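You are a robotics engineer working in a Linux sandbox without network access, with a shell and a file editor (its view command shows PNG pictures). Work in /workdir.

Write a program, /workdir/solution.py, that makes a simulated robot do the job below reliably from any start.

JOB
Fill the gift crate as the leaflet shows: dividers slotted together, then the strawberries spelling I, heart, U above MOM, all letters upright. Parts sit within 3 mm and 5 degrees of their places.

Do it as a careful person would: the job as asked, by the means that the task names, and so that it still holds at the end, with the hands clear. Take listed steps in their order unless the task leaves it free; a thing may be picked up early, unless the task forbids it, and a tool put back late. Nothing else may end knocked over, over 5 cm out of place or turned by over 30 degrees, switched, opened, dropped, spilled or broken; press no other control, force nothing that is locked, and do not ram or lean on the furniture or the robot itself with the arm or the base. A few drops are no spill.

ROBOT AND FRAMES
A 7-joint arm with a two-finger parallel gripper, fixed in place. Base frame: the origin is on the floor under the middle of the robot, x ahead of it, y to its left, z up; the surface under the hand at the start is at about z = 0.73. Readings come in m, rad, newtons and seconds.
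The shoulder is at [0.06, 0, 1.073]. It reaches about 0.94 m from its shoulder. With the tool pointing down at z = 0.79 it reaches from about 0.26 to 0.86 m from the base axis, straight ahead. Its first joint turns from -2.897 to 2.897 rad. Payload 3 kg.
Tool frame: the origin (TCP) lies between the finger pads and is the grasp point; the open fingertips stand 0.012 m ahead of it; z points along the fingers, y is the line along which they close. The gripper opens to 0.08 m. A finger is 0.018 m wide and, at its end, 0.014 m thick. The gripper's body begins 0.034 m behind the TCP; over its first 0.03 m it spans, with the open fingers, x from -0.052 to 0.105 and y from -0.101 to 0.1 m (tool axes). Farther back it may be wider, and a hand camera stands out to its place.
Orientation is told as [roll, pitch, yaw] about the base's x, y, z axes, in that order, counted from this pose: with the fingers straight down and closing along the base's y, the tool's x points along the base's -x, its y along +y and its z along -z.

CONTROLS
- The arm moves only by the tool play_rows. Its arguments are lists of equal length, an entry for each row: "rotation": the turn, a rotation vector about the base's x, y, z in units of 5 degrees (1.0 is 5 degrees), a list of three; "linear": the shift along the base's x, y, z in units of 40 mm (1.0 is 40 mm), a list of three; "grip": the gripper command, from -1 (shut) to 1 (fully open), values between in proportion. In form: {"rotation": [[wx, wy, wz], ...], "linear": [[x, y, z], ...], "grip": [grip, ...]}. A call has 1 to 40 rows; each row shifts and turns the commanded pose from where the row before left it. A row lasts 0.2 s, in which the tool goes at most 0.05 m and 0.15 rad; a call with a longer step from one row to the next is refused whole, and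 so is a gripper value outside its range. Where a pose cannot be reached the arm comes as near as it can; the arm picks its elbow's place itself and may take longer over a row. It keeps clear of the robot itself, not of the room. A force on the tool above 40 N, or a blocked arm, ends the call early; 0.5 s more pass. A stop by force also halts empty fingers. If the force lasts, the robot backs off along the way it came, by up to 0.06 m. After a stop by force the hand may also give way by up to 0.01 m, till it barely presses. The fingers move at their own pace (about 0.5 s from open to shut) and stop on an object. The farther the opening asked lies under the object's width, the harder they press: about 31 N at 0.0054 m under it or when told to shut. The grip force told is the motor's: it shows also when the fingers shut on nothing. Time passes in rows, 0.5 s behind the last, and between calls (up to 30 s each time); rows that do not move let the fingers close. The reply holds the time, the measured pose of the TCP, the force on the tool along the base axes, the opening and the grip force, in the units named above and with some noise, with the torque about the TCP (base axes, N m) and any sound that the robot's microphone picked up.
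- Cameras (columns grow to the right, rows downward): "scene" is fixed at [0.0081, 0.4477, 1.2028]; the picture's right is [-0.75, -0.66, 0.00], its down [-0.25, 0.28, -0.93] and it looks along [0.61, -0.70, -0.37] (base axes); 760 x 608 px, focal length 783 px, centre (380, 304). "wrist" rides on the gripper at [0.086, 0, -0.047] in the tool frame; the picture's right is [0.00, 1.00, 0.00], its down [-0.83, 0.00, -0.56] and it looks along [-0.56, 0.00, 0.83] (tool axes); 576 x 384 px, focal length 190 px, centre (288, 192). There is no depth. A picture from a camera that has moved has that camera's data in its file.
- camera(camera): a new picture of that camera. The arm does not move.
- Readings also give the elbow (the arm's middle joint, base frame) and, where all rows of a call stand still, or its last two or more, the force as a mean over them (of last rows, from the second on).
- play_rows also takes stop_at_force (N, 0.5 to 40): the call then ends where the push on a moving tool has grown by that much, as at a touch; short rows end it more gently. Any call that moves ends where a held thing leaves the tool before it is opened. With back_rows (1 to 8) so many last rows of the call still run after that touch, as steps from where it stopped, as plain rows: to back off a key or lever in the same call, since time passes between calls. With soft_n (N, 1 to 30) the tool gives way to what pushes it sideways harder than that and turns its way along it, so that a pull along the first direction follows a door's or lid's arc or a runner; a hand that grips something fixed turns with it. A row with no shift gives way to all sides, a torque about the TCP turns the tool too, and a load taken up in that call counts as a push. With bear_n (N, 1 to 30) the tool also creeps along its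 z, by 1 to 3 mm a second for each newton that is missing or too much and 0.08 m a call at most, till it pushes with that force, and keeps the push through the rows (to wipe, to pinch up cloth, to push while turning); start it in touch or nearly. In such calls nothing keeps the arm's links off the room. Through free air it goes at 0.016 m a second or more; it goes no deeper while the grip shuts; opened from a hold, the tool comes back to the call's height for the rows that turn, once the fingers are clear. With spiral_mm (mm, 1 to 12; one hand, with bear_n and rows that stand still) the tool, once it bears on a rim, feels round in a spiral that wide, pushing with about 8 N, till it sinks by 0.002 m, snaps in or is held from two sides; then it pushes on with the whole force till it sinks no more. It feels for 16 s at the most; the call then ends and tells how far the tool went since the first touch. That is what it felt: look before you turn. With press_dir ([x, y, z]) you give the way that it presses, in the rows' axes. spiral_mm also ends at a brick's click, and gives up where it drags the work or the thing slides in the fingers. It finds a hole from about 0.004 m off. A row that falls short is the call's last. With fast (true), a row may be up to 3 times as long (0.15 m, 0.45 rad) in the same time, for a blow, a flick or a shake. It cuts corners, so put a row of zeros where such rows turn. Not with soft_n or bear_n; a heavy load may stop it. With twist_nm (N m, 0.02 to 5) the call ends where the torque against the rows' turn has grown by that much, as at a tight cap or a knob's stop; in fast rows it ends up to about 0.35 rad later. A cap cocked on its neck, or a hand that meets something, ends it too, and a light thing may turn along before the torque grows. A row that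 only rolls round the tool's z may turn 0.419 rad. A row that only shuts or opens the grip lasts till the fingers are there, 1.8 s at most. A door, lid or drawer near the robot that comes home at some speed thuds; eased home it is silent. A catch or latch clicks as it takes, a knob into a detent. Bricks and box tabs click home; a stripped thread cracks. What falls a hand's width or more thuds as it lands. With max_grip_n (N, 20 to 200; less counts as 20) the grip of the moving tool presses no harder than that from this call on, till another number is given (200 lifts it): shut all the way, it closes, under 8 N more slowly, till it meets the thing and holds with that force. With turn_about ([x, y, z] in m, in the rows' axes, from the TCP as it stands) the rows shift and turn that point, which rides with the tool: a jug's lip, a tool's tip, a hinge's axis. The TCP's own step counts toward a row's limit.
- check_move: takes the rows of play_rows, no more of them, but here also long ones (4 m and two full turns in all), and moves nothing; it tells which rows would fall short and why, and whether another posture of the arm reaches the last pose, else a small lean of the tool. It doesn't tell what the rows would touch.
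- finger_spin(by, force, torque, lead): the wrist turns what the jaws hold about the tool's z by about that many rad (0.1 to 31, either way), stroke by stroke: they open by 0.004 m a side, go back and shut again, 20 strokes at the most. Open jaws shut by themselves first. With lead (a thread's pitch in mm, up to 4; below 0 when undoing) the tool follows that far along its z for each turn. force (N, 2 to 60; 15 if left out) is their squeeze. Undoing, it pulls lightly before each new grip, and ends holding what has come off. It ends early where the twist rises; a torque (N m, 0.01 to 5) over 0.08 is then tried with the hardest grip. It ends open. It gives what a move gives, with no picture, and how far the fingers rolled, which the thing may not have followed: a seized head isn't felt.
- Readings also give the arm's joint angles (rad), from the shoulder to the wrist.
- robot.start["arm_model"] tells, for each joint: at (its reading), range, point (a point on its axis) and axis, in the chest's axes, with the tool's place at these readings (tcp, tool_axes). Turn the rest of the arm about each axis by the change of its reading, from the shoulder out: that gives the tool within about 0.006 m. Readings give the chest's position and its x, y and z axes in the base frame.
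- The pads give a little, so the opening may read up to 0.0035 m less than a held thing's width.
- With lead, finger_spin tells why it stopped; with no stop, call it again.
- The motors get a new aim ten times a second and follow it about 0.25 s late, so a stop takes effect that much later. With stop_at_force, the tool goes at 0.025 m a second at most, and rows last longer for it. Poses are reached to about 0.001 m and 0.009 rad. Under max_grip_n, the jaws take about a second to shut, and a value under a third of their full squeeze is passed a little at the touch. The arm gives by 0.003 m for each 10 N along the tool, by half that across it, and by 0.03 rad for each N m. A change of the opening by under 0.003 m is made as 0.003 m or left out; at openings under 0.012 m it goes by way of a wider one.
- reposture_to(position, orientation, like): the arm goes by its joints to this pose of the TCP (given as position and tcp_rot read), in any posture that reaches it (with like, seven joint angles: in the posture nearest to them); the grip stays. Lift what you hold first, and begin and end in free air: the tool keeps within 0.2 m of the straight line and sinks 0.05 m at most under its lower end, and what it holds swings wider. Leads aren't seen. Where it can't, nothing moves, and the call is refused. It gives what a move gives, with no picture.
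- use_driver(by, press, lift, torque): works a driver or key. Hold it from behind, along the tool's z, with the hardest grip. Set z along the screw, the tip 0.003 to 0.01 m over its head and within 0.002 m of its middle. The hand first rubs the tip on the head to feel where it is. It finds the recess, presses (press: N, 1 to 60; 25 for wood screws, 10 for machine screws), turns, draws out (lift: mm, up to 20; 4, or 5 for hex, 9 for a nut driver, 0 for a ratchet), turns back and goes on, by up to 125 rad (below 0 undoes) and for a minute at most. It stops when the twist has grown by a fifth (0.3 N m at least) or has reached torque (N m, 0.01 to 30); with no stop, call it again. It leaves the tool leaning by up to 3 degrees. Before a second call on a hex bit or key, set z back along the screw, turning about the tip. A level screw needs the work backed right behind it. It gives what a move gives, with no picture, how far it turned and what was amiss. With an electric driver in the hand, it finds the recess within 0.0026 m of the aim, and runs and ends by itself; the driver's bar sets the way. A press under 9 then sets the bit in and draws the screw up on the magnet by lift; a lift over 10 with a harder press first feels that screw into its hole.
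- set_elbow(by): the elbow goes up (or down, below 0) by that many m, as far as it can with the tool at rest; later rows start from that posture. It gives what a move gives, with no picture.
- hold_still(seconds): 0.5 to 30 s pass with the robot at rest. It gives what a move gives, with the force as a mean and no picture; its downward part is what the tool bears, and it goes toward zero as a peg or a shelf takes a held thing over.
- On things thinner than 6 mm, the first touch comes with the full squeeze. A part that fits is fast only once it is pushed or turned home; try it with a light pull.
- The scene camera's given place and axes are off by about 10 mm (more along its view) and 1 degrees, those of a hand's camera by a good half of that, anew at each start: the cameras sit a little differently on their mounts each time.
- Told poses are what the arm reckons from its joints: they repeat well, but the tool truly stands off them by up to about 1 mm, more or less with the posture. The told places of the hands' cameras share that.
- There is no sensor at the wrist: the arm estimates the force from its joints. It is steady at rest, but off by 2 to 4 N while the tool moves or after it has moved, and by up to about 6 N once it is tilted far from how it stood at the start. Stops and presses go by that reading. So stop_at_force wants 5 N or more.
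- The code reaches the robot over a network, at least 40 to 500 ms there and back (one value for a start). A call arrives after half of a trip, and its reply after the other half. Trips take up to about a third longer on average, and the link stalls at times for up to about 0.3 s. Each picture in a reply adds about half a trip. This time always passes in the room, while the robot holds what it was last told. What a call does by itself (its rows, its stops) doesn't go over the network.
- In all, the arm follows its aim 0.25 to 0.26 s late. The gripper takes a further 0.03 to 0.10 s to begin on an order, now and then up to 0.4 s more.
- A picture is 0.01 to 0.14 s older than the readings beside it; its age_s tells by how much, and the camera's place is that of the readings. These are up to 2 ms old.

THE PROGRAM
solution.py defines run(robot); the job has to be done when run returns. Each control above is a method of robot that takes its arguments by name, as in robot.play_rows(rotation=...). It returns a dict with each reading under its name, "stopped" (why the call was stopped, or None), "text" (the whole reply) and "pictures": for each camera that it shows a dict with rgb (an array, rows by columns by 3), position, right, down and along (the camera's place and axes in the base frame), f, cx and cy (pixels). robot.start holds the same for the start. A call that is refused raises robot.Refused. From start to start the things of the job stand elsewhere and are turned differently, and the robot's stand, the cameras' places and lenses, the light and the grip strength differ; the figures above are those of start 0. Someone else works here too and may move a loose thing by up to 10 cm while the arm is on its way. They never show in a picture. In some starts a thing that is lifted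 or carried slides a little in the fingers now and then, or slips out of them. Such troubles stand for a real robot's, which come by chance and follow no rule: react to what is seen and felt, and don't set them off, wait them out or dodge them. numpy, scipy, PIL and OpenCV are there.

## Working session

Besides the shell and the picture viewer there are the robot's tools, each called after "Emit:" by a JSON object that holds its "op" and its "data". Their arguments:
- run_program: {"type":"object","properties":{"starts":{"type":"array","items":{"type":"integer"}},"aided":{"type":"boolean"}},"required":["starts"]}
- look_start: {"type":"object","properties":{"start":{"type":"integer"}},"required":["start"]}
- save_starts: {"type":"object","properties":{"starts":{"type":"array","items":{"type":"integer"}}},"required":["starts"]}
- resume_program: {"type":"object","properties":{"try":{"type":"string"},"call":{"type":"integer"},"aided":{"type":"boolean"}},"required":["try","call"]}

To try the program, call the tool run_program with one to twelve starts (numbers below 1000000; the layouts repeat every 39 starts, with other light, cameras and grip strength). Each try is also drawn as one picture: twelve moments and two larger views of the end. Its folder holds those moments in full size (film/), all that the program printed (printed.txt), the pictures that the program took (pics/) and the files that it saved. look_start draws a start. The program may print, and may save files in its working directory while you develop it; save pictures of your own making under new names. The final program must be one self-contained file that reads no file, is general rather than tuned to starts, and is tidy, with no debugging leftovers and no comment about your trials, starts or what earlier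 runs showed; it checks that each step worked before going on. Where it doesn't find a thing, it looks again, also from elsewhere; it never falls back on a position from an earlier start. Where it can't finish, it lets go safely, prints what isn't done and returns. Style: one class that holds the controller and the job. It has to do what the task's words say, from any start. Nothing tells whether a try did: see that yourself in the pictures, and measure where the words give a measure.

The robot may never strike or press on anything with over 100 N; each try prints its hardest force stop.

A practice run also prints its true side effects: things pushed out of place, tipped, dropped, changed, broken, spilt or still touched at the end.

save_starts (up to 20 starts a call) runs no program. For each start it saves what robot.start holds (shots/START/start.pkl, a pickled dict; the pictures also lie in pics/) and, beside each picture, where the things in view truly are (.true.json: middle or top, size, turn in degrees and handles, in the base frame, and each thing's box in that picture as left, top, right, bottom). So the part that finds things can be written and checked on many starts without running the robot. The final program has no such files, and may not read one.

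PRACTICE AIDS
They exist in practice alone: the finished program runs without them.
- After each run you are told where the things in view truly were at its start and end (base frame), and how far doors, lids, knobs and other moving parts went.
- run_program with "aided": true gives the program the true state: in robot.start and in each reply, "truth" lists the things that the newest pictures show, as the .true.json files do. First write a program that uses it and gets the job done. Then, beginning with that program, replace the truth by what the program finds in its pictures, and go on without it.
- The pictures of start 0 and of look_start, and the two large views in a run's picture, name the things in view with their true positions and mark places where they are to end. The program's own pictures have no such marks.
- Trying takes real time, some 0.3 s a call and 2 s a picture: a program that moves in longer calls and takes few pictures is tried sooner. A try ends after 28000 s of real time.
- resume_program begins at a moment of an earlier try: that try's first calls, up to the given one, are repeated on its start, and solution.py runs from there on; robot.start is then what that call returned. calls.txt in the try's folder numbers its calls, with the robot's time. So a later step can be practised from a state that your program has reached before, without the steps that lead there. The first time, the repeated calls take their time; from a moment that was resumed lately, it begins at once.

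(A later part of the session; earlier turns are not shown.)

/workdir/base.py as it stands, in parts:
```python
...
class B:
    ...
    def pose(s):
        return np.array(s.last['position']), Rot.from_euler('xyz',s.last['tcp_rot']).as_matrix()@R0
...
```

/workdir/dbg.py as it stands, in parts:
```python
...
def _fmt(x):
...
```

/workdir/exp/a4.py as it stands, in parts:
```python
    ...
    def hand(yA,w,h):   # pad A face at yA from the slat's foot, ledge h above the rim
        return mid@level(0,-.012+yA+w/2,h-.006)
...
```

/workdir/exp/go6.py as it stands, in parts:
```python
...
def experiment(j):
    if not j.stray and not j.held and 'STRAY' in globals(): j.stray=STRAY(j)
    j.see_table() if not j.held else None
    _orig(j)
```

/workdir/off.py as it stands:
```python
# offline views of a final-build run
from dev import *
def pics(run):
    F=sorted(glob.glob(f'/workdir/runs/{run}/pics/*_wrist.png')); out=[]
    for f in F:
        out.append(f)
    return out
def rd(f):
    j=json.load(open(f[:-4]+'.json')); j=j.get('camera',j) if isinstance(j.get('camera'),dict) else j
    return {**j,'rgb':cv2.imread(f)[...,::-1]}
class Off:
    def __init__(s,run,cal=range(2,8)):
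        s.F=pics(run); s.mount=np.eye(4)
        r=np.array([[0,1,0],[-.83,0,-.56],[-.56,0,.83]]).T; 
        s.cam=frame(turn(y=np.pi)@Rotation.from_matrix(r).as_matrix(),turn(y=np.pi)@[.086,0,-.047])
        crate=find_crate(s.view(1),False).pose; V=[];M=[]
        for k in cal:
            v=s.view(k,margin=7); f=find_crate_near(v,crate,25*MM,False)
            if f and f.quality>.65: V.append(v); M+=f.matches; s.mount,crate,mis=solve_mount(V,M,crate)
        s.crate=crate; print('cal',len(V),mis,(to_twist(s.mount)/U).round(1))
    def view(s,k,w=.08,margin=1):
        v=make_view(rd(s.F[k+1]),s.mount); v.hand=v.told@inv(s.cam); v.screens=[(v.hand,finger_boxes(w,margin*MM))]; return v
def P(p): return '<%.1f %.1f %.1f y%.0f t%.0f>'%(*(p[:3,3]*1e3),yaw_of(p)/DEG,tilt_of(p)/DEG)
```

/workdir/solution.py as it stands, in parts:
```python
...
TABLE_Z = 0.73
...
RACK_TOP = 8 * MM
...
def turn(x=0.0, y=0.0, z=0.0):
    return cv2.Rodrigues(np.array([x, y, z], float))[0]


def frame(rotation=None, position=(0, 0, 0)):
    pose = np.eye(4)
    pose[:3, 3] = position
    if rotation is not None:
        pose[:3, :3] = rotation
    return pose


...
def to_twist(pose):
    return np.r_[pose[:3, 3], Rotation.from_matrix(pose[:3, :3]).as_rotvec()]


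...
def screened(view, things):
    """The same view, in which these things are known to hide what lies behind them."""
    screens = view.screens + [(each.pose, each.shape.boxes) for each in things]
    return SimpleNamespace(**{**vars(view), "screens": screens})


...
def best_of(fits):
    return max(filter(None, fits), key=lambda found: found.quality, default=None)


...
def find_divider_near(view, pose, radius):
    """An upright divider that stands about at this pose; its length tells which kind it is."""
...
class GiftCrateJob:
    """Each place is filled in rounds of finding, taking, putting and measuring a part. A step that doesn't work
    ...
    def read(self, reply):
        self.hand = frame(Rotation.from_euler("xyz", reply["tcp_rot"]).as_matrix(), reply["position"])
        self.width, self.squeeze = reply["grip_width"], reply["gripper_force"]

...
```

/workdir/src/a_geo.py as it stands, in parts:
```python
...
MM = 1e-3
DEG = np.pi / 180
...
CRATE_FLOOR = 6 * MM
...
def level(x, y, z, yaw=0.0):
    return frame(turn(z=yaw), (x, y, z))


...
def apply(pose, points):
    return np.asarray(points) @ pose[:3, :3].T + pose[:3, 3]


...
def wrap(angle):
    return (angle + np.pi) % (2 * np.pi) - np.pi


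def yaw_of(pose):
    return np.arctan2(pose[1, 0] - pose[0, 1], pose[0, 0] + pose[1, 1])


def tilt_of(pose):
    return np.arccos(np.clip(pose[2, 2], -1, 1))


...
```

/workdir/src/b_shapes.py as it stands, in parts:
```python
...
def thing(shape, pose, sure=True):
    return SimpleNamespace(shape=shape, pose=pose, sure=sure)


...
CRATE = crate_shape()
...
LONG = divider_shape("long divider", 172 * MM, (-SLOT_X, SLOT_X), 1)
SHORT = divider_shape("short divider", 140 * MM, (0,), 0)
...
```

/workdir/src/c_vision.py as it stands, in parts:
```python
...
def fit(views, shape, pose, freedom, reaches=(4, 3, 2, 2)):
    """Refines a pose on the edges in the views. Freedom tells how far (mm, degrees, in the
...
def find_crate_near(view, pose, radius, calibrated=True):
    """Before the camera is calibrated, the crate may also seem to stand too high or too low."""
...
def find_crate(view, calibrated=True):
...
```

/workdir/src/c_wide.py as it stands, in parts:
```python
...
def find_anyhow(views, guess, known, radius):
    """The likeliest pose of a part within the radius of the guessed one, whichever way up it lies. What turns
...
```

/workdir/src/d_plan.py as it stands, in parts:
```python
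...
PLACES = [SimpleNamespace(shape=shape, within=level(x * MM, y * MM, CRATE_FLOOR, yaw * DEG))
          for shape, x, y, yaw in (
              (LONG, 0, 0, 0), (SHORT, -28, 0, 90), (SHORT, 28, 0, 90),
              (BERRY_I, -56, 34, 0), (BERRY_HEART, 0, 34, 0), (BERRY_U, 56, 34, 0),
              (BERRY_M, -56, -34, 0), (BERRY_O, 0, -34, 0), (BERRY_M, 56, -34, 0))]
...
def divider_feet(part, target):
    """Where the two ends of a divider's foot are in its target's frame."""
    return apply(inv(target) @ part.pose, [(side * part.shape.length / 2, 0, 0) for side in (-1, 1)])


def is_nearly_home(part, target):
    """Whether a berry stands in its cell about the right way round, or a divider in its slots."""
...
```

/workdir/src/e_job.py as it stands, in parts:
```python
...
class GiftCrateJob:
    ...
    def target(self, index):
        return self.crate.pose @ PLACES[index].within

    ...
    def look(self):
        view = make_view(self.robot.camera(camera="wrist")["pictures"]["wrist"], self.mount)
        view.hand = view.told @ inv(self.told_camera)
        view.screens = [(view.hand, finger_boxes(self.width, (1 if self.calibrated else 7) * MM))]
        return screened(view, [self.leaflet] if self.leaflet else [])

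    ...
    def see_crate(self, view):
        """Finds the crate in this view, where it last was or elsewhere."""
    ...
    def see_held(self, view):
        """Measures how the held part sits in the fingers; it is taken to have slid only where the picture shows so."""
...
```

```bash
cd /workdir && cat src/c_vision.py; cat dev.py; cat dbg.py; cat mkres.py; cat exp.sh; ls exp
```

```text
# ---------------------------------------------------------------- pictures

def make_view(picture, mount=np.eye(4)):
    """A picture with its camera; mount is the camera's true pose within its told one. Light and colour are
    told relative to the table, which is the least red of the large surfaces whatever the camera's cast."""
    axes = np.array([picture[key] for key in ("right", "down", "along")], float).T
    told = frame(Rotation.from_matrix(axes).as_matrix(), picture["position"])
    image = np.asarray(picture["rgb"], np.float32)
    logs = np.log(cv2.GaussianBlur(image, (0, 0), 0.7) + 10)
    chroma = logs[..., ::2] - logs[..., 1:2]
    lit = logs[..., 1] > np.median(logs[..., 1]) - 0.6
    table = np.median(logs[lit & (chroma[..., 0] < np.percentile(chroma[lit, 0], 10) + 0.07)], axis=0)
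    return SimpleNamespace(
        image=image, light=logs.mean(2) - table.mean(), chroma=chroma - (table[::2] - table[1]),
        told=told, pose=told @ mount, focal=float(picture["f"]), screens=[], slopes={},
        centre=np.array([picture["cx"], picture["cy"]]) - 0.5, size=np.array(image.shape[1::-1]))


def screened(view, things):
    """The same view, in which these things are known to hide what lies behind them."""
    screens = view.screens + [(each.pose, each.shape.boxes) for each in things]
    return SimpleNamespace(**{**vars(view), "screens": screens})


def project(view, points):
    """Pixels of points given in the camera's frame."""
    return points[..., :2] / np.maximum(points[..., 2:], 1e-3) * view.focal + view.centre


def sample(image, pixels, how=cv2.INTER_LINEAR):
    grid = pixels.reshape(len(pixels), -1, 2).astype(np.float32)
    return cv2.remap(image, grid, None, how).reshape(pixels.shape[:-1] + image.shape[2:])


def in_sight(view, pose, points):
    """Which of a thing's points are in the picture and behind none of the view's screens."""
    local = apply(inv(view.pose) @ pose, points)
    pixels = project(view, local)
    seen = (local[:, 2] > 0.02) & (pixels > 4).all(1) & (pixels < view.size - 5).all(1)
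    for place, boxes in view.screens:
        back = inv(place)
        seen &= ~blocked(apply(back @ pose, points), (back @ view.pose)[:3, 3], boxes)
    return seen


def berry_edges(shape, camera):
    """The egg's outline, the cup's rim and foot, and both flanks of the letter's strokes, as this
    camera sees them."""
    local = apply(camera, shape.body)
    hull = cv2.convexHull((local[:, :2] / local[:, 2:]).astype(np.float32), returnPoints=False)
    ring = shape.body[hull[:, 0]]
    ring = np.vstack([ring, ring[:1]])
    eye = inv(camera)[:3, 3]
    arc = np.r_[0, np.cumsum(norm(np.diff(unit(ring - eye), axis=0), axis=1))]
    even = np.linspace(0, arc[-1], 64, endpoint=False)
    rings = [np.stack([np.interp(even, arc, ring[:, k]) for k in range(3)], -1),
             oval(CUP_RIM, CUP_HEIGHT, 44), oval(CUP_FOOT, 0, 32)]
    outline = np.vstack(rings)
    ahead = np.vstack([unit(np.roll(each, -1, 0) - np.roll(each, 1, 0)) for each in rings])
    bare = ~behind_berry(outline, unit(eye - outline)) & (outline[:, 1] < 18.5 * MM)
    bare[:64] &= rings[0][:, 2] > CUP_HEIGHT
    bare[-32:] &= eye[2] < 0
    sight = unit(shape.points - eye)
    facing = (sight * shape.normals).sum(1) < -0.3
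    stroke, direction = shape.points[facing], shape.directions[facing]
    aside = 1.2 * MM * unit(np.cross(direction, sight[facing]))
    points = np.vstack([outline[bare], stroke + aside, stroke - aside])
    directions = np.vstack([ahead[bare], direction, -direction])
    signs = np.r_[np.zeros(bare.sum()), np.full(2 * len(stroke), -shape.letter_sign)]
    free = norm(points[:, None] - shape.points, axis=2).min(1) > 1.1 * MM
    return points[free], directions[free], signs[free]


def visible_edges(view, shape, pose):
    """Edge points of a thing with their pixels, normals and the sign of the step in brightness
    along the normal (0 where either may be)."""
    camera = inv(view.pose) @ pose
    if shape.body is None:
        own = ~blocked(shape.points, inv(camera)[:3, 3], shape.boxes)
        points, directions, signs = shape.points[own], shape.directions[own], np.zeros(own.sum())
    else:
        points, directions, signs = berry_edges(shape, camera)
    pixels = project(view, apply(camera, points))
    ahead = project(view, apply(camera, points + MM * directions)) - pixels
    scale = view.focal * MM / np.maximum(apply(camera, points)[:, 2], 1e-3)
    seen = in_sight(view, pose, points) & (norm(ahead, axis=1) > 0.15 * scale)
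    return points[seen], pixels[seen], unit(ahead[seen, ::-1] * [1, -1]), signs[seen]


def match_edges(view, shape, pose, reach):
    """Looks for the picture's edges within reach (pixels) of the model's."""
    points, pixels, normals, signs = visible_edges(view, shape, pose)
    if not len(points):
        return SimpleNamespace(points=points, pixels=pixels, normals=normals, offsets=np.zeros(0), weights=np.zeros(0))
    steps = np.arange(-reach - 1, reach + 1.01, 0.5)
    tangents = normals[:, ::-1] * [1, -1]
    grid = (pixels[:, None, None] + steps[:, None, None] * normals[:, None, None]
            + np.array([[-1], [0], [1]]) * tangents[:, None, None])
    colours = sample(view.image, grid, cv2.INTER_CUBIC).mean(2)
    change = colours[:, 2:] - colours[:, :-2]
    strength = np.where(signs[:, None] == 0, norm(change, axis=2), signs[:, None] * change.sum(2) / 1.7)
    before, here, after = strength[:, :-2], strength[:, 1:-1], strength[:, 2:]
    steps = steps[2:-2]
    merit = np.where((here > before) & (here >= after), here, 0) / (1 + (steps / (0.6 * reach)) ** 2)
    best = np.arange(len(points)), merit.argmax(1)
    bend = np.minimum(before[best] - 2 * here[best] + after[best], -1e-6)
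    offsets = steps[best[1]] + np.clip(0.25 * (before[best] - after[best]) / bend, -0.5, 0.5)
    weights = np.clip((here[best] - 4) / 8, 0, 1) * (merit[best] > 0)
    return SimpleNamespace(points=points, pixels=pixels + offsets[:, None] * normals,
                           normals=normals, offsets=offsets, weights=weights)


def edge_equations(view, match, camera, softness):
    """Misfits of matched edges, their robust weights, and how they change with a twist of the
    thing and with a twist of the camera."""
    local = apply(camera, match.points)
    misfit = ((project(view, local) - match.pixels) * match.normals).sum(1)
    pull = np.c_[match.normals, -(match.normals * local[:, :2]).sum(1) / local[:, 2]]
    pull *= view.focal / local[:, 2:]
    own = pull @ camera[:3, :3]
    weights = match.weights / (1 + (misfit / softness) ** 2)
    return misfit, weights, np.c_[own, np.cross(match.points, own)], -np.c_[pull, np.cross(local, pull)]


def fit(views, shape, pose, freedom, reaches=(4, 3, 2, 2)):
    """Refines a pose on the edges in the views. Freedom tells how far (mm, degrees, in the
    thing's axes) it is expected to lie from the given pose. The quality is the share of the
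    model's edges that the pictures bear out."""
    prior = pose
    stiffness = np.diag(1 / (np.array(freedom) * [MM, MM, MM, DEG, DEG, DEG]) ** 2)
    for reach in reaches:
        matches = [match_edges(view, shape, pose, reach) for view in views]
        for _ in range(4):
            normal, drive = stiffness.copy(), -stiffness @ to_twist(inv(prior) @ pose)
            for view, match in zip(views, matches):
                misfit, weights, slope, _ = edge_equations(view, match, inv(view.pose) @ pose, reach / 4)
                normal += slope.T @ (slope * weights[:, None])
                drive -= slope.T @ (misfit * weights)
            pose = pose @ from_twist(np.linalg.solve(normal, drive))
    matches = [match_edges(view, shape, pose, 2) for view in views]
    good = np.concatenate([m.weights * (np.abs(m.offsets) < 0.9) for m in matches])
    points = np.vstack([m.points for m in matches])
    return SimpleNamespace(shape=shape, pose=pose, sure=True, view_count=len(views), matches=matches,
                           points=points, good=good, quality=good.sum() / max(len(good), 30))


def slope_images(view, blur):
    """Slopes of the brightness and of the colour, as a vector and as a tensor, kept below one."""
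    if blur not in view.slopes:
        smooth = cv2.GaussianBlur(np.dstack([view.light, view.chroma]), (0, 0), blur)
        gx, gy = (cv2.Sobel(smooth, cv2.CV_32F, *order) * blur / 8 for order in ((1, 0), (0, 1)))
        xx, xy, yy = (gx * gx).sum(2), (gx * gy).sum(2), (gy * gy).sum(2)
        size = xx + yy + 0.04 ** 2
        view.slopes[blur] = (np.dstack([gx[..., 0], gy[..., 0]]) / np.sqrt(size)[..., None],
                             np.dstack([xx - yy, 2 * xy]) / size[..., None])
    return view.slopes[blur]


def level_grid(radius, step):
    line = np.arange(-(radius // step), radius // step + 1) * step
    return np.array([(x, y, 0) for x in line for y in line if np.hypot(x, y) <= radius])


def search(view, shape, poses, radius, keep=1):
    """Shifts each pose over a level grid and returns those whose edges agree best."""
    distance = max((inv(view.pose) @ poses[0])[2, 3], 0.05)
    step = max(1.2 * distance / view.focal, radius / 12)
    vector, tensor = slope_images(view, 1.0 if step < 2 * distance / view.focal else 2.0)
    shifts, ranked = level_grid(radius, step), []
    for pose in poses:
        points, _, normals, signs = visible_edges(view, shape, pose)
        if len(points) < 20:
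            continue
        every = slice(None, None, 1 + len(points) // 150)
        points, (nx, ny), signs = points[every], normals[every].T, signs[every]
        pixels = project(view, apply(inv(view.pose) @ pose, points) + (shifts @ view.pose[:3, :3])[:, None])
        merit = (sample(tensor, pixels) * np.c_[nx * nx - ny * ny, 2 * nx * ny]).sum(2)
        if signs.any():
            merit = np.where(signs == 0, merit, signs * (sample(vector, pixels) * np.c_[nx, ny]).sum(2))
        merit = merit.sum(1) / (len(points) + 10)
        ranked.append((merit.max(), frame(None, shifts[merit.argmax()]) @ pose))
    return [pose for _, pose in sorted(ranked, key=lambda entry: -entry[0])[:keep]]


def from_above(view, image, z, step):
    """The image laid on the level plane at z within the arm's reach, and each cell's place."""
    x, y = np.meshgrid(np.arange(0.0, 1.05, step), np.arange(-0.95, 0.95, step), indexing="ij")
    places = np.dstack([x, y, 0 * x + z])
    local = apply(inv(view.pose), places)
    pixels = np.where(local[..., 2:] > 0.02, project(view, local), -9)
    return sample(image, pixels), places


def disc_mean(image, radius):
    x, y = np.mgrid[-int(radius):int(radius) + 1, -int(radius):int(radius) + 1]
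    disc = (np.hypot(x, y) <= radius).astype(np.float32)
    return cv2.filter2D(image, -1, disc / disc.sum())


def peaks(view, merit, places, least, spacing, count):
    """The places of the highest peaks that are in sight and about within the arm's reach."""
    high = (merit > least) & (norm(places[..., :2] - SHOULDER[:2], axis=2) < 0.97)
    places = places[high][np.argsort(-merit[high])]
    places, found = places[in_sight(view, np.eye(4), places)], []
    while len(found) < count and len(places):
        found.append(places[0])
        places = places[norm(places - places[0], axis=1) > spacing]
    return found


def woodness(view):
    return np.clip((view.chroma[..., 0] - view.chroma[..., 1] - 0.25) / 0.15, 0, 1)


def greenness(view):
    return np.clip((0.11 - view.chroma[..., 0]) / 0.05, 0, 1) * (view.chroma[..., 1] > -0.12)


def best_of(fits):
    return max(filter(None, fits), key=lambda found: found.quality, default=None)


def distinct(fits, spacing):
    """The fits from best to worst, without those that lie on a better one."""
    kept = []
    for found in sorted(fits, key=lambda each: -each.quality):
        if all(apart(found.pose, other.pose) > spacing for other in kept):
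            kept.append(found)
    return kept


def find_crate_near(view, pose, radius, calibrated=True):
    """Before the camera is calibrated, the crate may also seem to stand too high or too low."""
    heights = [0] if calibrated else np.arange(-20, 21, 4) * MM
    freedom = (30, 30, 0.5, 0.1, 0.1, 20) if calibrated else (30, 30, 10, 2, 2, 20)
    poses = [pose @ level(0, 0, z, yaw * DEG) for z in heights for yaw in (-2, 0, 2)]
    return best_of(fit([view], CRATE, start, freedom, (5, 3, 2, 2))
                   for start in search(view, CRATE, poses, radius, keep=1 if calibrated else 6))


def is_real_crate(view, found):
    """Unlike its pictures on the leaflet, the crate stands within reach, and its rim is wood. Most of it has
    to be in sight."""
    if not found or len(found.good) < 150 or norm(found.pose[:2, 3] - SHOULDER[:2]) > CRATE_REACH:
        return False
    top = found.points[found.points[:, 2] > CRATE_HEIGHT - MM]
    rim = top[(np.abs(top[:, :2]) > CRATE_HALF - MM).any(1)] * [0.94, 0.94, 1]
    return len(rim) > 20 and sample(woodness(view), project(view, apply(inv(view.pose) @ found.pose, rim))).mean() > 0.6


def find_crate(view, calibrated=True):
    wood, places = from_above(view, woodness(view), TABLE_Z + CRATE_HEIGHT / 2, 5 * MM)
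    merit = disc_mean(wood, 14) - 0.5 * disc_mean(wood, 30)
    merit *= norm(places[..., :2] - SHOULDER[:2], axis=2) < CRATE_REACH
    best = None
    for x, y, _ in peaks(view, merit, places, 0.3, 0.07, 5):
        poses = [level(x, y, TABLE_Z, yaw) for yaw in np.arange(0, 180, 4) * DEG]
        fits = [find_crate_near(view, start, 15 * MM, calibrated)
                for start in search(view, CRATE, poses, 30 * MM, keep=2)]
        best = best_of([best] + [found for found in fits if is_real_crate(view, found)])
        if best and best.quality > 0.85:
            break
    return best


def find_leaflet(view, near):
    """The leaflet's front edge has paper behind it, and bare table before it and at its ends."""
    along = np.linspace(-0.2, 0.2, 41)
    paper = [(x, 6 * MM, 10 * MM) for x in along]
    bare = [(x, -8 * MM, 0) for x in along] + [(x, y * MM, 0) for x in (-0.23, 0.23) for y in range(0, 30, 4)]
    paper += [(x, y * MM, 1.77 * y * MM) for x in (-0.204, 0.204) for y in range(8, 100, 8)]
    green = greenness(view)
    white = (1 - green) * (1 - woodness(view)) * (view.light > -0.15)
    shifts, best = level_grid(0.2, 6 * MM), (0.55, None)
    for yaw in np.arange(-44, 45, 2) * DEG:
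        pose = level(*near[:2], TABLE_Z, azimuth(near) - np.pi / 2 + yaw)
        merit = sum(sample(image, project(view, apply(inv(view.pose), apply(pose, points) + shifts[:, None]))).mean(1)
                    for image, points in ((white - green, paper), (green - white, bare))) / 2
        if merit.max() > best[0]:
            best = merit.max(), frame(None, shifts[merit.argmax()]) @ pose
    return best[1]


def find_divider_near(view, pose, radius):
    """An upright divider that stands about at this pose; its length tells which kind it is."""
    fits = {}
    for shape in (LONG, SHORT):
        for start in search(view, shape, [pose @ level(0, 0, 0, yaw * DEG) for yaw in (-2, 0, 2)], radius):
< truncated lines 291-350 >
...nd = fit([view], shape, pose, (8, 8, 3, 2, 2, 15), (3, 2, 2, 2))
    found.quality *= likeness(view, shape, found.pose)
    return found


def find_berry_near(view, shape, place, radius):
    """An upright berry near this place, whichever way it is turned."""
    poses = [level(*place, yaw) for yaw in np.arange(0, 360, 10) * DEG]
    starts = [search(view, shape, poses[k:k + 6], radius) for k in range(0, 36, 6)]
    return best_of(fit_berry(view, shape, start[0]) for start in starts if start)


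def roundness(view, z, step):
    """For each level place, how much of a berry-sized ring of edges lies around it."""
    colours, _ = from_above(view, np.dstack([view.light, 2 * view.chroma]), z, step)
    gx, gy = (cv2.Sobel(colours, cv2.CV_32F, *order) / 8 for order in ((1, 0), (0, 1)))
    xx, xy, yy = (gx * gx).sum(2), (gx * gy).sum(2), (gy * gy).sum(2)
    size = xx + yy + 0.05 ** 2
    y, x = np.mgrid[-12:13, -12:13]
    ring = np.exp(-((np.hypot(x, y) * step - 21 * MM) / (5 * MM)) ** 2)
    angle = 2 * np.arctan2(y, x)
    return (cv2.filter2D((xx - yy) / size, -1, ring * np.cos(angle))
            + cv2.filter2D(2 * xy / size, -1, ring * np.sin(angle))) / ring.sum()


def find_berries(view, wanted):
    """The likeliest upright berries in the view, no more of each kind than are wanted."""
    z, step, berries = TABLE_Z + 2 * MM, 2.5 * MM, []
    rings = np.clip(roundness(view, z + BERRY_AXIS, step), 0, 0.4)
    for shape in BERRIES:
        count, fits = sum(each is shape for each in wanted), []
        likely = np.exp(-colour_misfit(shape, view.chroma, view.light) / 6).astype(np.float32)
        likely, places = from_above(view, likely, z + BERRY_AXIS, step)
        for x, y, _ in peaks(view, disc_mean(likely, 5.5) * rings, places, 0.03, 0.03, 6):
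            if sum(found.quality > SURE for found in fits) >= count:
                break
            found = find_berry_near(view, shape, (x, y, z), 14 * MM)
            fits = distinct(fits + [found] * bool(found and found.quality > 0.3), 20 * MM)
        berries += fits[:count]
    return distinct(berries, 20 * MM)


def solve_mount(views, matches, crate):
    """The camera's mount and the crate's pose that explain all views of the crate at once, with
    the worst view's misfit in pixels."""
    mount, start = np.eye(4), level(*crate[:2, 3], TABLE_Z, yaw_of(crate))
    stiffness = np.diag(1 / (np.array([6, 6, 6, 1, 1, 1, 50, 50, 0.3, 0.1, 0.1, 20])
                             * np.tile([MM, MM, MM, DEG, DEG, DEG], 2)) ** 2)
    for softness in (30, 10, 3, 1, 1, 0.5, 0.5, 0.5):
        normal, worst = stiffness.copy(), 0.0
        drive = -stiffness @ np.r_[to_twist(mount), to_twist(inv(start) @ crate)]
        for view, match in zip(views, matches):
            misfit, weights, own, camera = edge_equations(view, match, inv(view.told @ mount) @ crate, softness)
            slope = np.c_[camera, own]
            normal += slope.T @ (slope * weights[:, None])
            drive -= slope.T @ (misfit * weights)
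            worst = max(worst, np.percentile(np.abs(misfit[match.weights > 0.5]), 70))
        step = np.linalg.solve(normal, drive)
        mount, crate = mount @ from_twist(step[:6]), crate @ from_twist(step[6:])
    return mount, crate, worst
import glob,pickle,json,time
for f in sorted(glob.glob('/workdir/src/[a-z]_*.py')): exec(compile(open(f).read(),f,'exec'))
from lg import mont
np.set_printoptions(suppress=True,linewidth=200)
def load(run): return pickle.load(open(f'/workdir/runs/{run}/log.pkl','rb'))
def told(p): return make_view(p).told
def toolpose(r): return frame(Rotation.from_euler('xyz',r['tcp_rot']).as_matrix(),r['position'])
def wviews(L,tags,mount=np.eye(4),margin=6*MM):
    nominal=inv(toolpose(L[0][1]))@told(L[0][1]['pictures']['wrist']); out=[]; w=.08
    for t,r in L:
        w=r.get('grip_width',w)
        if t in tags and 'wrist' in r.get('pictures',{}):
            v=make_view(r['pictures']['wrist'],mount); v.tool=v.told@inv(nominal); v.screens=[(v.tool,finger_boxes(w,margin))]; v.truth=r.get('truth'); v.w=w; out.append(v)
    return out
def tpose(t):
    T=level(*t['centre'][:2],t['foot_top_z'][0],t['yaw']*DEG)
    return T@level(0,-MM,0) if 'straw' in t['name'] else T
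def draw(v,items,sc=2):
    im=cv2.resize(np.clip(255*(v.image/255)**.8,0,255).astype(np.uint8),None,fx=sc,fy=sc,interpolation=cv2.INTER_CUBIC)
    for shape,pose in items:
        m=match_edges(v,shape,pose,2)
        for q,n,o,w in zip(m.pixels,m.normals,m.offsets,m.weights):
            q=(q-o*n+.5)*sc-.5; cv2.circle(im,(int(q[0]*8),int(q[1]*8)),6,(0,255,0) if w>.5 and abs(o)<.9 else (255,0,255),-1,cv2.LINE_AA,3)
    return im
RUNS=['006_start%d'%i for i in (1,2,7,9,12,14,16,21,29,33)]
NAMES={'white':BERRY_I,'red':BERRY_HEART,'pink':BERRY_U,'brown':BERRY_M,'beige':BERRY_O,'long':LONG,'short':SHORT}
NS=SimpleNamespace
U=np.array([MM,MM,MM,DEG,DEG,DEG])
def pviews(run):
    L=load(run); nominal=inv(toolpose(L[0][1]))@told(L[0][1]['pictures']['wrist']); out=[]
    for t,r in L:
        if t=='pic' and 'wrist' in r['pictures']:
            s=r['state']; v=make_view(r['pictures']['wrist'],s['mount']); v.hand=v.told@inv(nominal); v.screens=[(v.hand,finger_boxes(s['width'],MM))]; v.truth=r.get('truth'); v.state=s; out.append(v)
    return out
SH={s.name:s for s in BERRIES+(LONG,SHORT)}
def crop(v,items,pt,half=40,sc=6):
    c=project(v,apply(inv(v.pose),pt)); im=draw(v,items,sc); im=cv2.copyMakeBorder(im,*[half*sc]*4,0)
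    x,y=((c+.5)*sc).astype(int)+half*sc; return im[max(y-half*sc,0):y+half*sc,max(x-half*sc,0):x+half*sc]
class Lazy:
    def __init__(s,L):
        s.nominal=inv(toolpose(L[0][1]))@told(L[0][1]['pictures']['wrist']); s.P=[r for t,r in L if t=='pic' and 'wrist' in r['pictures']]
    def __getitem__(s,k):
        if isinstance(k,slice): return [s[i] for i in range(*k.indices(len(s.P)))]
        r=s.P[k]; st=r['state']; v=make_view(r['pictures']['wrist'],st['mount']); v.hand=v.told@inv(s.nominal); v.screens=[(v.hand,finger_boxes(st['width'],MM))]; v.truth=r.get('truth'); v.state=st; return v


# ================= DEV ONLY
import pickle as _pk, time as _tm, traceback as _tb, sys as _sys
_DROP=None
_LOG=[]; _TXT=[]; _DEP=[0]; _U=np.array([MM,MM,MM,DEG,DEG,DEG])
def _fmt(x):
    if isinstance(x,np.ndarray) and x.shape==(4,4): return '<%.1f %.1f %.1f y%.1f t%.1f>'%(*(x[:3,3]*1e3),yaw_of(x)/DEG,tilt_of(x)/DEG)
    if isinstance(x,np.ndarray) and x.shape==(6,): return str((x/_U).round(1).tolist())
    if isinstance(x,np.ndarray): return str(x.round(3).tolist()) if x.size<7 else 'arr'
    if isinstance(x,SimpleNamespace):
        if hasattr(x,'image'): return 'view'
        if hasattr(x,'shape'): return x.shape.name+(_fmt(x.pose) if hasattr(x,'pose') else '')+(' q%.2f'%x.quality if hasattr(x,'quality') else '')+(' e%.2f m%.2f'%(x.edges,x.merit) if hasattr(x,'edges') else '')+(' n%.2f/%.2f'%tuple(x.notch) if hasattr(x,'notch') else '')
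        if hasattr(x,'cost') and hasattr(x,'kind'): return '%s c%.0f o%.0f %s'%(x.kind,x.cost,x.opening*1e3,_fmt(x.hand))
        return getattr(x,'name','ns')
    if isinstance(x,(tuple,list)): return '('+', '.join(map(_fmt,x[:9]))+')'
    if isinstance(x,float): return '%.4f'%x
    return str(x)
def _say(s): _TXT.append('  '*_DEP[0]+s)
class _Proxy:
    def __init__(s,r): s.r=r; s.start=r.start; s.Refused=r.Refused; _LOG.append(('start',r.start)); s.n=0; s.p=0; s.job=None; s.dropped=set(); s.rng=np.random.default_rng(int(_tm.time()*1e3)%2**31)
    def __getattr__(s,name):
        def f(**kw):
            j=s.job; cut=False
            if name=='play_rows' and j.held and len(kw['grip'])>5 and 'stop_at_force' not in kw and _DROP:
                key=j.held.shape.name+str(len(j.filled)); rate=_DROP[0 if j.held.shape.body is None else 1]
                if key not in s.dropped and s.rng.random()<rate:
                    k=int(s.rng.uniform(.15,.95)*len(kw['grip'])); k=min(k,int(s.rng.integers(2,6))) if s.rng.random()<.7 else k; cut=True; kw={a:b[:k+2] for a,b in kw.items()}; kw['grip']=[-1 if i<k else 1 for i in range(len(kw['grip']))]
                s.dropped.add(key)
            r=getattr(s.r,name)(**kw)
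            if cut: r=dict(r,stopped='DEV DROP the held thing left the tool'); j.opening=.08
            s.n+=1; r2=dict(r); j=s.job
            if name=='camera':
                r2['state']=dict(mount=j.mount,crate=j.crate and j.crate.pose,held=j.held and (j.held.shape.name,j.held.pose.copy()),loose=[(p.shape.name,p.pose) for p in j.loose if p.sure],rack=j.rack and j.rack.pose,stray=j.stray and (j.stray.shape.name,j.stray.pose),width=j.width,leaflet=j.leaflet and j.leaflet.pose,filled=sorted(j.filled))
                _say('#%d PIC %d'%(s.n,s.p)); s.p+=1
            else:
                t=r['text'].split('\n'); snd=[l for l in t if 'ound' in l or 'heard' in l]
                _say('#%d t%.0f %s rows %d -> %s y%.1f w%.1f gf%.0f F%s %s %s'%(s.n,r['time'],name,len(kw.get('grip',[])),(np.array(r['position'])*1e3).round(1).tolist(),r['tcp_rot'][2]/DEG,r['grip_width']*1e3,r['gripper_force'],np.round(r['force']).tolist(),(r['stopped'] or '')[:60] or ('REACH' if 'reach' in r['text'] else ''),snd or ''))
            _LOG.append(('pic' if name=='camera' else name,r2)); return r
        return f
_QUIET={'leaflet_gap','is_handy','holds','read','play','path','move','contents','things','missing','goals','look','note_loose','note_crate','set_grip','target','found','forget','lowest','check_held','stations','travel','look_over','is_ready','put','can_reach','start_afresh','attempt','hover','advance','approach','see_leaflet_'}
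_KEY={'long divider':'long','short divider':'short','berry I':'white','berry heart':'red','berry U':'pink','berry M':'brown','berry O':'beige'}
def _truth(f):
    tr=[r for t,r in _LOG if r.get('truth')]
    if not tr: return ''
    c=[t for r in tr[-3:][::-1] for t in r['truth'] if t['name'].startswith(_KEY[f.shape.name])]
    if not c: return 'TRUTH none'
    p=apply(f.pose,[0,MM,19*MM] if f.shape.body is not None else f.shape.middle); t=min(c,key=lambda t:round(norm(t['centre']-p)/.02))
    return 'TRUTH d%s tilt%d dyaw%.0f'%(((p-t['centre'])*1e3).round(1).tolist(),t['tilt'],wrap(2*(np.arctan2(f.pose[1,0],f.pose[0,0])-t['yaw']*DEG))/2/DEG)
def _wrap(name,fn):
    def g(self,*a,**k):
        _say(name+_fmt(a)); i=len(_TXT); _DEP[0]+=1
        try: r=fn(self,*a,**k)
        except Exception as e: _DEP[0]-=1; _say('!! %s: %r'%(name,e)); raise
        _DEP[0]-=1; x=''
        if name=='see_crate': x=' '+_fmt(self.crate)
        if name in('see_berries','see_dividers'): x=' '+_fmt(self.loose)
        if name=='see_held' and self.held: x=' inhand '+_fmt(to_twist(inv(level(0,0,0,round(yaw_of(self.held.pose)/(np.pi/2))*np.pi/2))@self.held.pose))
        if name in('find_in','see_part','see_held') and r is not None: x+=' '+_truth(r)
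        if name=='is_seated': x=' off %.1fmm %.1fdeg'%tuple(np.array(misplacement(a[0],self.target(a[1])))/[MM,DEG])
        if name=='is_seated':
            w=inv(self.target(a[1]))@a[0].pose; x+=' rel %s'%np.r_[w[:3,3]*1e3,yaw_of(w)/DEG].round(1).tolist()
        if name=='calibrate': x=_fmt(to_twist(self.mount))
        if name=='see_leaflet': x=_fmt(self.leaflet)
        if r is not None or x:
            if len(_TXT)==i: _TXT[-1]+=' = '+_fmt(r)+x
            else: _say('= '+_fmt(r)+x)
        return r
    return g
for _n,_f in list(vars(GiftCrateJob).items()):
    if callable(_f) and not _n.startswith('_') and _n not in _QUIET and not isinstance(_f,staticmethod): setattr(GiftCrateJob,_n,_wrap(_n,_f))
_fa=find_anyhow
def find_anyhow(views,guess,known,radius):
    f=_fa(views,guess,known,radius)
    _LOG.append(('find',dict(pic=sum(t=='pic' for t,r in _LOG),guess=(guess.shape.name,guess.pose),known=[(k.shape.name,k.pose) for k in known],radius=radius,pose=f.pose))); return f
def run(robot):
    p=_Proxy(robot); t0=_tm.process_time()
    try:
        p.job=GiftCrateJob(p); p.job.run()
    except BaseException: print(_tb.format_exc()[-500:])
    tr=[r for t,r in _LOG if r.get('truth')]
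    if tr:
        T=tr[-1]['truth']; c=[t for t in T if t['name']=='gift crate']
        if c and p.job.crate:
            C=level(*c[0]['centre'][:2],.73,c[0]['yaw']*DEG)
            if abs(wrap(yaw_of(C)-yaw_of(p.job.crate.pose)))>1.5: C=C@level(0,0,0,np.pi)
            o=[]
            for k,pl in enumerate(PLACES):
                b=pl.shape.body is not None; P=C@pl.within@level(0,MM*b,0); key=['long','short','short','white','red','pink','brown','beige','brown'][k]
                c=[t for t in T if t['name'].startswith(key)]
                if not c: o.append(key+'?'); continue
                t=min(c,key=lambda t:norm(np.array(t['centre'][:2])-P[:2,3])); d=apply(inv(P),t['centre'])*1e3; a=wrap(t['yaw']*DEG-yaw_of(P))
                o.append('%.0f,%.0f,%.0f/%.0f%s'%(d[0],d[1],t['foot_top_z'][0]*1e3-736,(a if b else wrap(2*a)/2)/DEG,'t%d'%t['tilt'] if t['tilt'] else ''))
            print('ERR',' '.join(o))
    print('calls',p.n,'pics',p.p,'cpu %.0f'%(_tm.process_time()-t0))
    open('trace.txt','w').write('\n'.join(_TXT)+'\n'); _pk.dump(_LOG,open('log.pkl','wb'))
# mkres.py RUN CALL EXP : solution.py that restores the job's state of that moment and runs exp/EXP.py
import sys,glob,pickle,numpy as np
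run,call,exp=sys.argv[1],int(sys.argv[2]),sys.argv[3]
L=[r for t,r in pickle.load(open(f'runs/{run}/log.pkl','rb')) if t not in('find','start')]
s=L[call-1]['state']
def lit(x):
    if isinstance(x,np.ndarray): return 'np.array(%r)'%x.tolist()
    if isinstance(x,dict): return '{'+','.join('%r:%s'%(k,lit(v)) for k,v in x.items())+'}'
    if isinstance(x,(list,tuple)): return '['+','.join(map(lit,x))+']'
    return repr(x if not isinstance(x,np.floating) else float(x))
src=''.join(open(f).read() for f in sorted(glob.glob('src/[a-z]_*.py')))+open('dbg.py').read()
src+='\n_S='+lit(s)+'''
_SH={s.name:s for s in BERRIES+(LONG,SHORT)}
def _restore(j):
    s=_S; j.mount=s['mount']; j.calibrated=True; j.crate=thing(CRATE,s['crate']); j.filled=set(s['filled'])
    j.rack=s['rack'] is not None and thing(RACK,s['rack']) or None; j.leaflet=s['leaflet'] is not None and thing(LEAFLET,s['leaflet']) or None
    j.loose=[SimpleNamespace(shape=_SH[n],pose=p,sure=True,view_count=1) for n,p in s['loose']]; j.stray=s['stray'] and thing(_SH[s['stray'][0]],s['stray'][1])
    if s['held']: j.held=SimpleNamespace(shape=_SH[s['held'][0]],pose=s['held'][1],direct=True); j.opening=0.0
    else: j.opening=min(s['width'],.08)
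_orig=GiftCrateJob.run
'''+open(f'exp/{exp}.py').read()+'''
def _run(j): _restore(j); experiment(j)
GiftCrateJob.run=_run
'''
open('solution.py','w').write(src); compile(src,'s','exec'); print('ok')
#!/bin/bash
cd /workdir; cat src/[a-z]_*.py dbg.py exp/common.py exp/$1.py > solution.py; python -m py_compile solution.py && echo built
a1.py
a2.py
a3.py
a4.py
b1.py
b2.py
common.py
d1.py
far.py
g23.py
g8.py
go.py
go6.py
n1.py
n2.py
pry.py
roll.py
```

```bash
cd /workdir && cat > t48.py <<'E'
from off import *
o=Off('061_start213'); print('crate',P(o.crate))
def crate_at(ks,guess):
    vs=[o.view(k) for k in ks]; f=find_crate_near(vs[1],guess,25*MM)
    if f.quality<.7: f=find_crate(vs[1])
    f=fit(vs,CRATE,f.pose,(3,3,.5,.1,.1,3),(2,2))
    if abs(wrap(yaw_of(f.pose)-yaw_of(guess)))>1.5: f.pose=f.pose@level(0,0,0,np.pi)
    return vs,f
c=o.crate
for ks in ((19,20,21),(24,25,26),(29,30,31),(34,35,36),(39,40,41),(43,44,45),(48,49,50),(53,54,55),(58,59,60)):
    vs,f=crate_at(ks,c); c=f.pose
    best=None
    for sx in (1,-1):
        known=[thing(CRATE,c),thing(LONG,c@PLACES[0].within),thing(SHORT,c@level(-sx*28*MM,0,CRATE_FLOOR,np.pi/2))]
        g=find_anyhow(vs,thing(SHORT,c@level(sx*28*MM,0,CRATE_FLOOR+10*MM,np.pi/2)),known,30*MM)
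        T=c@level(sx*28*MM,0,CRATE_FLOOR,np.pi/2)
        print(ks,P(c),'q%.2f'%f.quality,sx,'q%.2f'%g.quality,(divider_feet(g,T)*1e3).round(1).tolist(),'tilt %.1f'%(tilt_of(g.pose)/DEG), 'roll %.1f'%(np.arcsin((inv(T)@g.pose)[1,2])/DEG),is_nearly_home(g,T))
E
python t48.py; sed -n 1,122p src/a_geo.py | grep -n "=" | head -40
```

```text
cal 6 0.3660016498349756 [ 8.6  3.2 -5.7 -0.2 -0.5  0.5]
crate <543.5 403.4 729.5 y63 t0>
(19, 20, 21) <544.9 407.8 729.5 y63 t0> q0.89 1 q0.78 [[-76.1, -8.3, 1.1], [63.9, -8.0, 2.0]] tilt 18.7 roll 18.7 False
(19, 20, 21) <544.9 407.8 729.5 y63 t0> q0.89 -1 q0.37 [[2.9, -101.9, 23.3], [5.0, 38.1, 20.8]] tilt 12.6 roll 0.8 False
(24, 25, 26) <544.1 408.4 729.4 y63 t0> q0.91 1 q0.74 [[-75.9, -14.7, 4.5], [64.1, -14.5, 4.6]] tilt 36.1 roll 36.1 False
(24, 25, 26) <544.1 408.4 729.4 y63 t0> q0.91 -1 q0.64 [[65.4, -8.8, 7.4], [-73.2, -11.1, 26.9]] tilt 23.6 roll 22.5 False
(29, 30, 31) <547.2 414.5 729.4 y64 t0> q0.90 1 q0.73 [[-70.7, -14.6, 4.7], [69.3, -14.0, 5.2]] tilt 37.1 roll 37.1 False
(29, 30, 31) <547.2 414.5 729.4 y64 t0> q0.90 -1 q0.95 [[-70.9, -0.4, 21.0], [67.9, -0.3, 2.3]] tilt 7.5 roll 0.4 False
(34, 35, 36) <548.4 417.5 729.4 y65 t0> q0.90 1 q0.70 [[64.8, -14.7, 5.2], [-75.2, -14.3, 5.8]] tilt 36.7 roll 36.8 False
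(34, 35, 36) <548.4 417.5 729.4 y65 t0> q0.90 -1 q0.94 [[-70.8, 0.4, 21.3], [67.9, -0.4, 2.9]] tilt 7.7 roll 2.5 False
(39, 40, 41) <549.9 421.1 729.5 y65 t0> q0.89 1 q0.70 [[-69.1, -16.1, 8.4], [70.9, -16.7, 7.5]] tilt 44.7 roll 44.8 False
(39, 40, 41) <549.9 421.1 729.5 y65 t0> q0.89 -1 q0.72 [[-71.1, -8.8, 26.4], [67.1, -9.0, 3.5]] tilt 25.4 roll 23.8 False
(43, 44, 45) <538.8 424.7 729.5 y63 t0> q0.90 1 q0.79 [[64.1, -13.5, 4.3], [-75.9, -13.8, 3.7]] tilt 34.5 roll 34.5 False
(43, 44, 45) <538.8 424.7 729.5 y63 t0> q0.90 -1 q0.75 [[-71.5, 0.5, 21.6], [67.0, 0.5, 1.1]] tilt 8.2 roll -0.3 False
(48, 49, 50) <541.5 430.7 729.4 y62 t0> q0.91 1 q0.71 [[-68.4, -12.8, 6.8], [71.6, -14.5, 3.4]] tilt 36.2 roll 36.1 False
(48, 49, 50) <541.5 430.7 729.4 y62 t0> q0.91 -1 q0.77 [[-62.8, -8.3, 24.8], [75.3, -8.9, 1.5]] tilt 23.5 roll 21.5 False
(53, 54, 55) <542.3 436.0 729.4 y63 t0> q0.91 1 q0.74 [[-70.7, -13.3, 4.4], [69.3, -13.7, 3.4]] tilt 34.5 roll 34.5 False
(53, 54, 55) <542.3 436.0 729.4 y63 t0> q0.91 -1 q0.84 [[-72.3, 0.8, 22.8], [66.1, -0.4, 1.6]] tilt 8.6 roll 0.4 False
(58, 59, 60) <547.6 442.1 729.4 y61 t0> q0.89 1 q0.72 [[-70.0, -13.8, 3.5], [70.0, -13.1, 4.5]] tilt 34.5 roll 34.5 False
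(58, 59, 60) <547.6 442.1 729.4 y61 t0> q0.89 -1 q0.95 [[66.3, -0.2, 1.1], [-71.7, 0.3, 24.4]] tilt 9.4 roll 0.1 False
17:MM = 1e-3
18:DEG = np.pi / 180
19:TABLE_Z = 0.73
20:SHOULDER = np.array([0.06, 0.0, 1.073])
21:UPPER_ARM, FOREARM = 0.3266, 0.3928
22:FINGERTIP = 12 * MM
24:CRATE_HALF = np.array([92, 76]) * MM
25:CRATE_INNER = np.array([82, 66]) * MM
26:CRATE_HEIGHT = 30 * MM
27:CRATE_FLOOR = 6 * MM
28:CRATE_REACH = 0.82
29:SLOT_X = 28 * MM
30:RACK_TOP = 8 * MM
31:RACK_PITCH = 40 * MM
32:DIVIDER_HEIGHT = 24 * MM
33:BERRY_AXIS = 19.5 * MM
34:BERRY_WIDEST = 8 * MM
35:SURE = 0.6
40:def turn(x=0.0, y=0.0, z=0.0):
44:def frame(rotation=None, position=(0, 0, 0)):
45:    pose = np.eye(4)
46:    pose[:3, 3] = position
48:        pose[:3, :3] = rotation
52:def level(x, y, z, yaw=0.0):
53:    return frame(turn(z=yaw), (x, y, z))
73:    return vectors / np.maximum(norm(vectors, axis=-1, keepdims=True), 1e-12)
102:    return np.sort(np.array([[x0, y0, z0], [x1, y1, z1]]), axis=0)
107:    ray = eye - points
108:    ray = np.where(np.abs(ray) < 1e-9, 1e-9, ray)[:, None]
109:    a = (boxes[:, 0] + 1e-4 - points[:, None]) / ray
110:    b = (boxes[:, 1] - 1e-4 - points[:, None]) / ray
111:    enter, leave = np.minimum(a, b).max(2), np.maximum(a, b).min(2)
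117:    outside = np.maximum(boxes[:, 0] - points[:, None], points[:, None] - boxes[:, 1])
118:    return (norm(np.maximum(outside, 0), axis=2) + np.minimum(outside.max(2), 0)).min()
122:    return np.stack([np.where(ends, boxes[:, 1], boxes[:, 0]) for ends in product((0, 1), repeat=3)], 1)
```

```bash
cd /workdir && cat > mkres2.py <<'E'
# mkres2.py RUN EXP : dev solution.py with mount and first crate pose taken offline from a final-build run
import sys,glob
from off import Off
run,exp=sys.argv[1],sys.argv[2]
o=Off(run)
src=''.join(open(f).read() for f in sorted(glob.glob('src/[a-z]_*.py')))+open('dbg.py').read()
src+='\n_MOUNT=np.array(%r)\n_CRATE=np.array(%r)\n'%(o.mount.tolist(),o.crate.tolist())+'''
_orig=GiftCrateJob.run
def _restore(j):
    j.mount=_MOUNT; j.calibrated=True; j.crate=thing(CRATE,_CRATE); j.opening=min(j.width,.08)
'''+open(f'exp/{exp}.py').read()+'''
def _run(j): _restore(j); experiment(j)
GiftCrateJob.run=_run
'''
open('solution.py','w').write(src); compile(src,'s','exec'); print('ok')
E
cat > t49.py <<'E'
from off import *
o=Off('061_start213')
for k in (18,22,23):
    v=o.view(k,w=.004 if k!=22 else .022); print(k,P(v.hand))
v=o.view(23,w=.004)
c=find_crate_near(v,level(.5449,.4078,.7295,63*DEG),12*MM); print(P(c.pose),c.quality)
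v22=o.view(22,w=.022)
d=find_divider_near(v22,level(*v22.hand[:2,3],TABLE_Z+RACK_TOP,yaw_of(v22.hand))@level(-17*MM,0,0),15*MM); print(d.shape.name,P(d.pose),d.quality,(to_twist(inv(v22.hand)@d.pose)/U).round(1))
for dx in np.arange(-24,-9,1):
  best=None
  for sw in (-4,-2,0,2,4):
    f=fit([screened(v,[c])],SHORT,v.hand@frame(turn(y=sw*DEG))@level(dx*MM,0,-24*MM),(.1,1,1,.3,1,1),(3,2,2,2)); best=best_of([best,f])
  print(dx,'%.3f'%best.quality,(to_twist(inv(v.hand)@best.pose)/U).round(1))
E
python t49.py; sed -n 48,60p runs/061_start213/calls.txt
```

```text
cal 6 0.3660016498349756 [ 8.6  3.2 -5.7 -0.2 -0.5  0.5]
18 <544.0 438.9 792.2 y153 t1>
22 <335.6 616.6 808.9 y158 t0>
23 <516.1 391.2 792.4 y153 t1>
<545.0 407.6 730.0 y63 t0> 0.8912401620514137
short divider <353.8 609.0 738.2 y159 t1> 0.8461538461538461 [-19.8   0.2 -70.8  -0.8  -0.    0.2]
-24 0.702 [-25.6   0.5 -22.1   0.1   3.6  -0.6]
-23 0.746 [-23.    0.4 -23.4   0.3   1.   -0.2]
-22 0.806 [-22.8   0.4 -23.    0.2   2.4  -0.4]
-21 0.760 [-21.8   0.5 -22.4   0.2   1.4  -0.3]
-20 0.823 [-20.8   0.5 -22.6   0.3   1.9  -0.3]
-19 0.778 [-19.    0.4 -23.    0.3   0.4  -0.1]
-18 0.862 [-18.8   0.5 -22.8   0.3   1.6  -0.3]
-17 0.691 [-17.8   0.4 -23.    0.2   2.4  -0.4]
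-16 0.652 [-17.6   0.4 -22.8   0.1   3.8  -0.7]
-15 0.695 [-15.8   0.4 -22.8   0.2   2.2  -0.4]
-14 0.634 [-14.    0.4 -23.    0.3  -0.    0. ]
-13 0.640 [-13.8   0.4 -23.1   0.3   1.7  -0.3]
-12 0.599 [-12.8   0.4 -23.2   0.3   1.3  -0.2]
-11 0.556 [-12.6   0.4 -22.9   0.2   3.3  -0.6]
-10 0.568 [-10.8   0.4 -23.1   0.2   2.   -0.4]
48 101.7 s play_rows
49 103.2 s play_rows
50 107.0 s play_rows
51 107.2 s camera
52 108.8 s play_rows
53 112.7 s play_rows
54 114.6 s play_rows
55 116.3 s play_rows
56 118.2 s play_rows
57 118.3 s camera
58 122.0 s play_rows
59 122.2 s camera
60 125.8 s play_rows
```

```bash
cd /workdir && cat > exp/s1.py <<'E'
def experiment(j):
    r=j.robot.start; print(_fmt(j.hand),r['force'],r['stopped'],j.width)
    r=j.robot.camera(camera='wrist')
    for t in r['truth']:
        if 'short' in t['name'] or 'crate' in t['name']: print(t['name'],t['centre'],t['yaw'],t.get('tilt'),t['foot_top_z'],(apply(inv(j.hand),np.array(t['centre']))*1e3).round(1))
E
python mkres2.py 061_start213 s1
```

```text
cal 6 0.3660016498349756 [ 8.6  3.2 -5.7 -0.2 -0.5  0.5]
ok
```

Emit:
{"op": "resume_program", "data": {"try": "061_start213", "call": 72, "aided": true}}

```text
start 213: the program crashed; ended at 151 s after 0 calls; force stops 0; side effects: divider short1 is still touched; picture: runs/063_start213/film.png
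truly, at the start (base frame, m): gift crate middle [0.544, 0.403, 0.745], turned 64.0 degrees; long divider middle [0.368, 0.645, 0.75], turned -21.0 degrees; short divider middle [0.339, 0.57, 0.75], turned -21.0 degrees; short divider middle [0.353, 0.607, 0.75], turned -21.0 degrees; white letter strawberry middle [0.76, 0.172, 0.753], turned -30.0 degrees; red heart strawberry middle [0.633, 0.256, 0.753], turned 67.0 degrees; pink letter strawberry middle [0.716, 0.327, 0.752], turned -36.0 degrees; brown letter strawberry middle [0.767, 0.278, 0.753], turned -56.0 degrees; beige letter strawberry middle [0.816, 0.229, 0.753], turned -22.0 degrees; brown letter strawberry middle [0.71, 0.221, 0.753], turned -39.0 degrees; baking tray middle [0.737, 0.248, 0.735], turned -44.0 degrees
truly, at the end (base frame, m): gift crate middle [0.544, 0.408, 0.745], turned 63.0 degrees; long divider middle [0.545, 0.408, 0.748], turned -117.0 degrees; short divider middle [0.558, 0.433, 0.748], turned -27.0 degrees; short divider middle [0.532, 0.385, 0.762], turned -27.0 degrees; white letter strawberry middle [0.76, 0.172, 0.753], turned -30.0 degrees; red heart strawberry middle [0.633, 0.256, 0.753], turned 67.0 degrees; brown letter strawberry middle [0.71, 0.221, 0.753], turned -39.0 degrees; baking tray middle [0.737, 0.248, 0.735], turned -44.0 degrees; divider rack middle [0.354, 0.609, 0.738], turned -21.0 degrees; crate leaflet middle [0.731, 0.643, 0.863], turned -44.0 degrees
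Traceback (most recent call last):
  File "solution.py", line 2132, in run
    p.job=GiftCrateJob(p); p.job.run()
          ~~~~~~~~~~~~^^^
  File "solution.py", line 1291, in __init__
    self.told_camera = inv(self.hand) @ make_view(robot.start["pictures"]["wrist"]).told
                                                  ~~~~~~~~~~~~~~~~~~~~~~~^^^^^^^^^
KeyError: 'wrist'

Traceback (most recent call last):
  File "solution.py", line 2137, in run
    if c and p.job.crate:
             ^^^^^^^^^^^
AttributeError: 'NoneType' object has no attribute 'crate'
```

```bash
cd /workdir && cat > exp/s1.py <<'E'
def show(j,tag):
    r=j.robot.camera(camera='wrist'); c=[t for t in r['truth'] if 'crate' in t['name'] and 'leaf' not in t['name']][0]
    for t in r['truth']:
        if 'short' in t['name'] and t['centre'][1]<c['centre'][1]: print(tag,t['centre'],t['yaw'],t.get('tilt'),t['foot_top_z'],'inhand',(apply(inv(j.hand),np.array(t['centre']))*1e3).round(1),'in crate',(apply(inv(level(*c['centre'],c['yaw']*DEG)),np.array(t['centre']))*1e3).round(1),c['centre'])
def experiment(j):
    j.opening=0.0; j.crate.pose=level(.5449,.4078,.73,63*DEG)
    j.held=SimpleNamespace(shape=SHORT,pose=level(-17*MM,0,-24*MM),direct=True)
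    show(j,'start'); v=j.look(); j.see_held(v); j.see_crate(v); print(_fmt(to_twist(j.held.pose)),_fmt(j.crate))
    for n in range(2): print(n,_fmt(j.target(1+n)))
    j.held=None
E
python mkres2.py 061_start213 s1
```

```text
cal 6 0.3660016498349756 [ 8.6  3.2 -5.7 -0.2 -0.5  0.5]
ok
```

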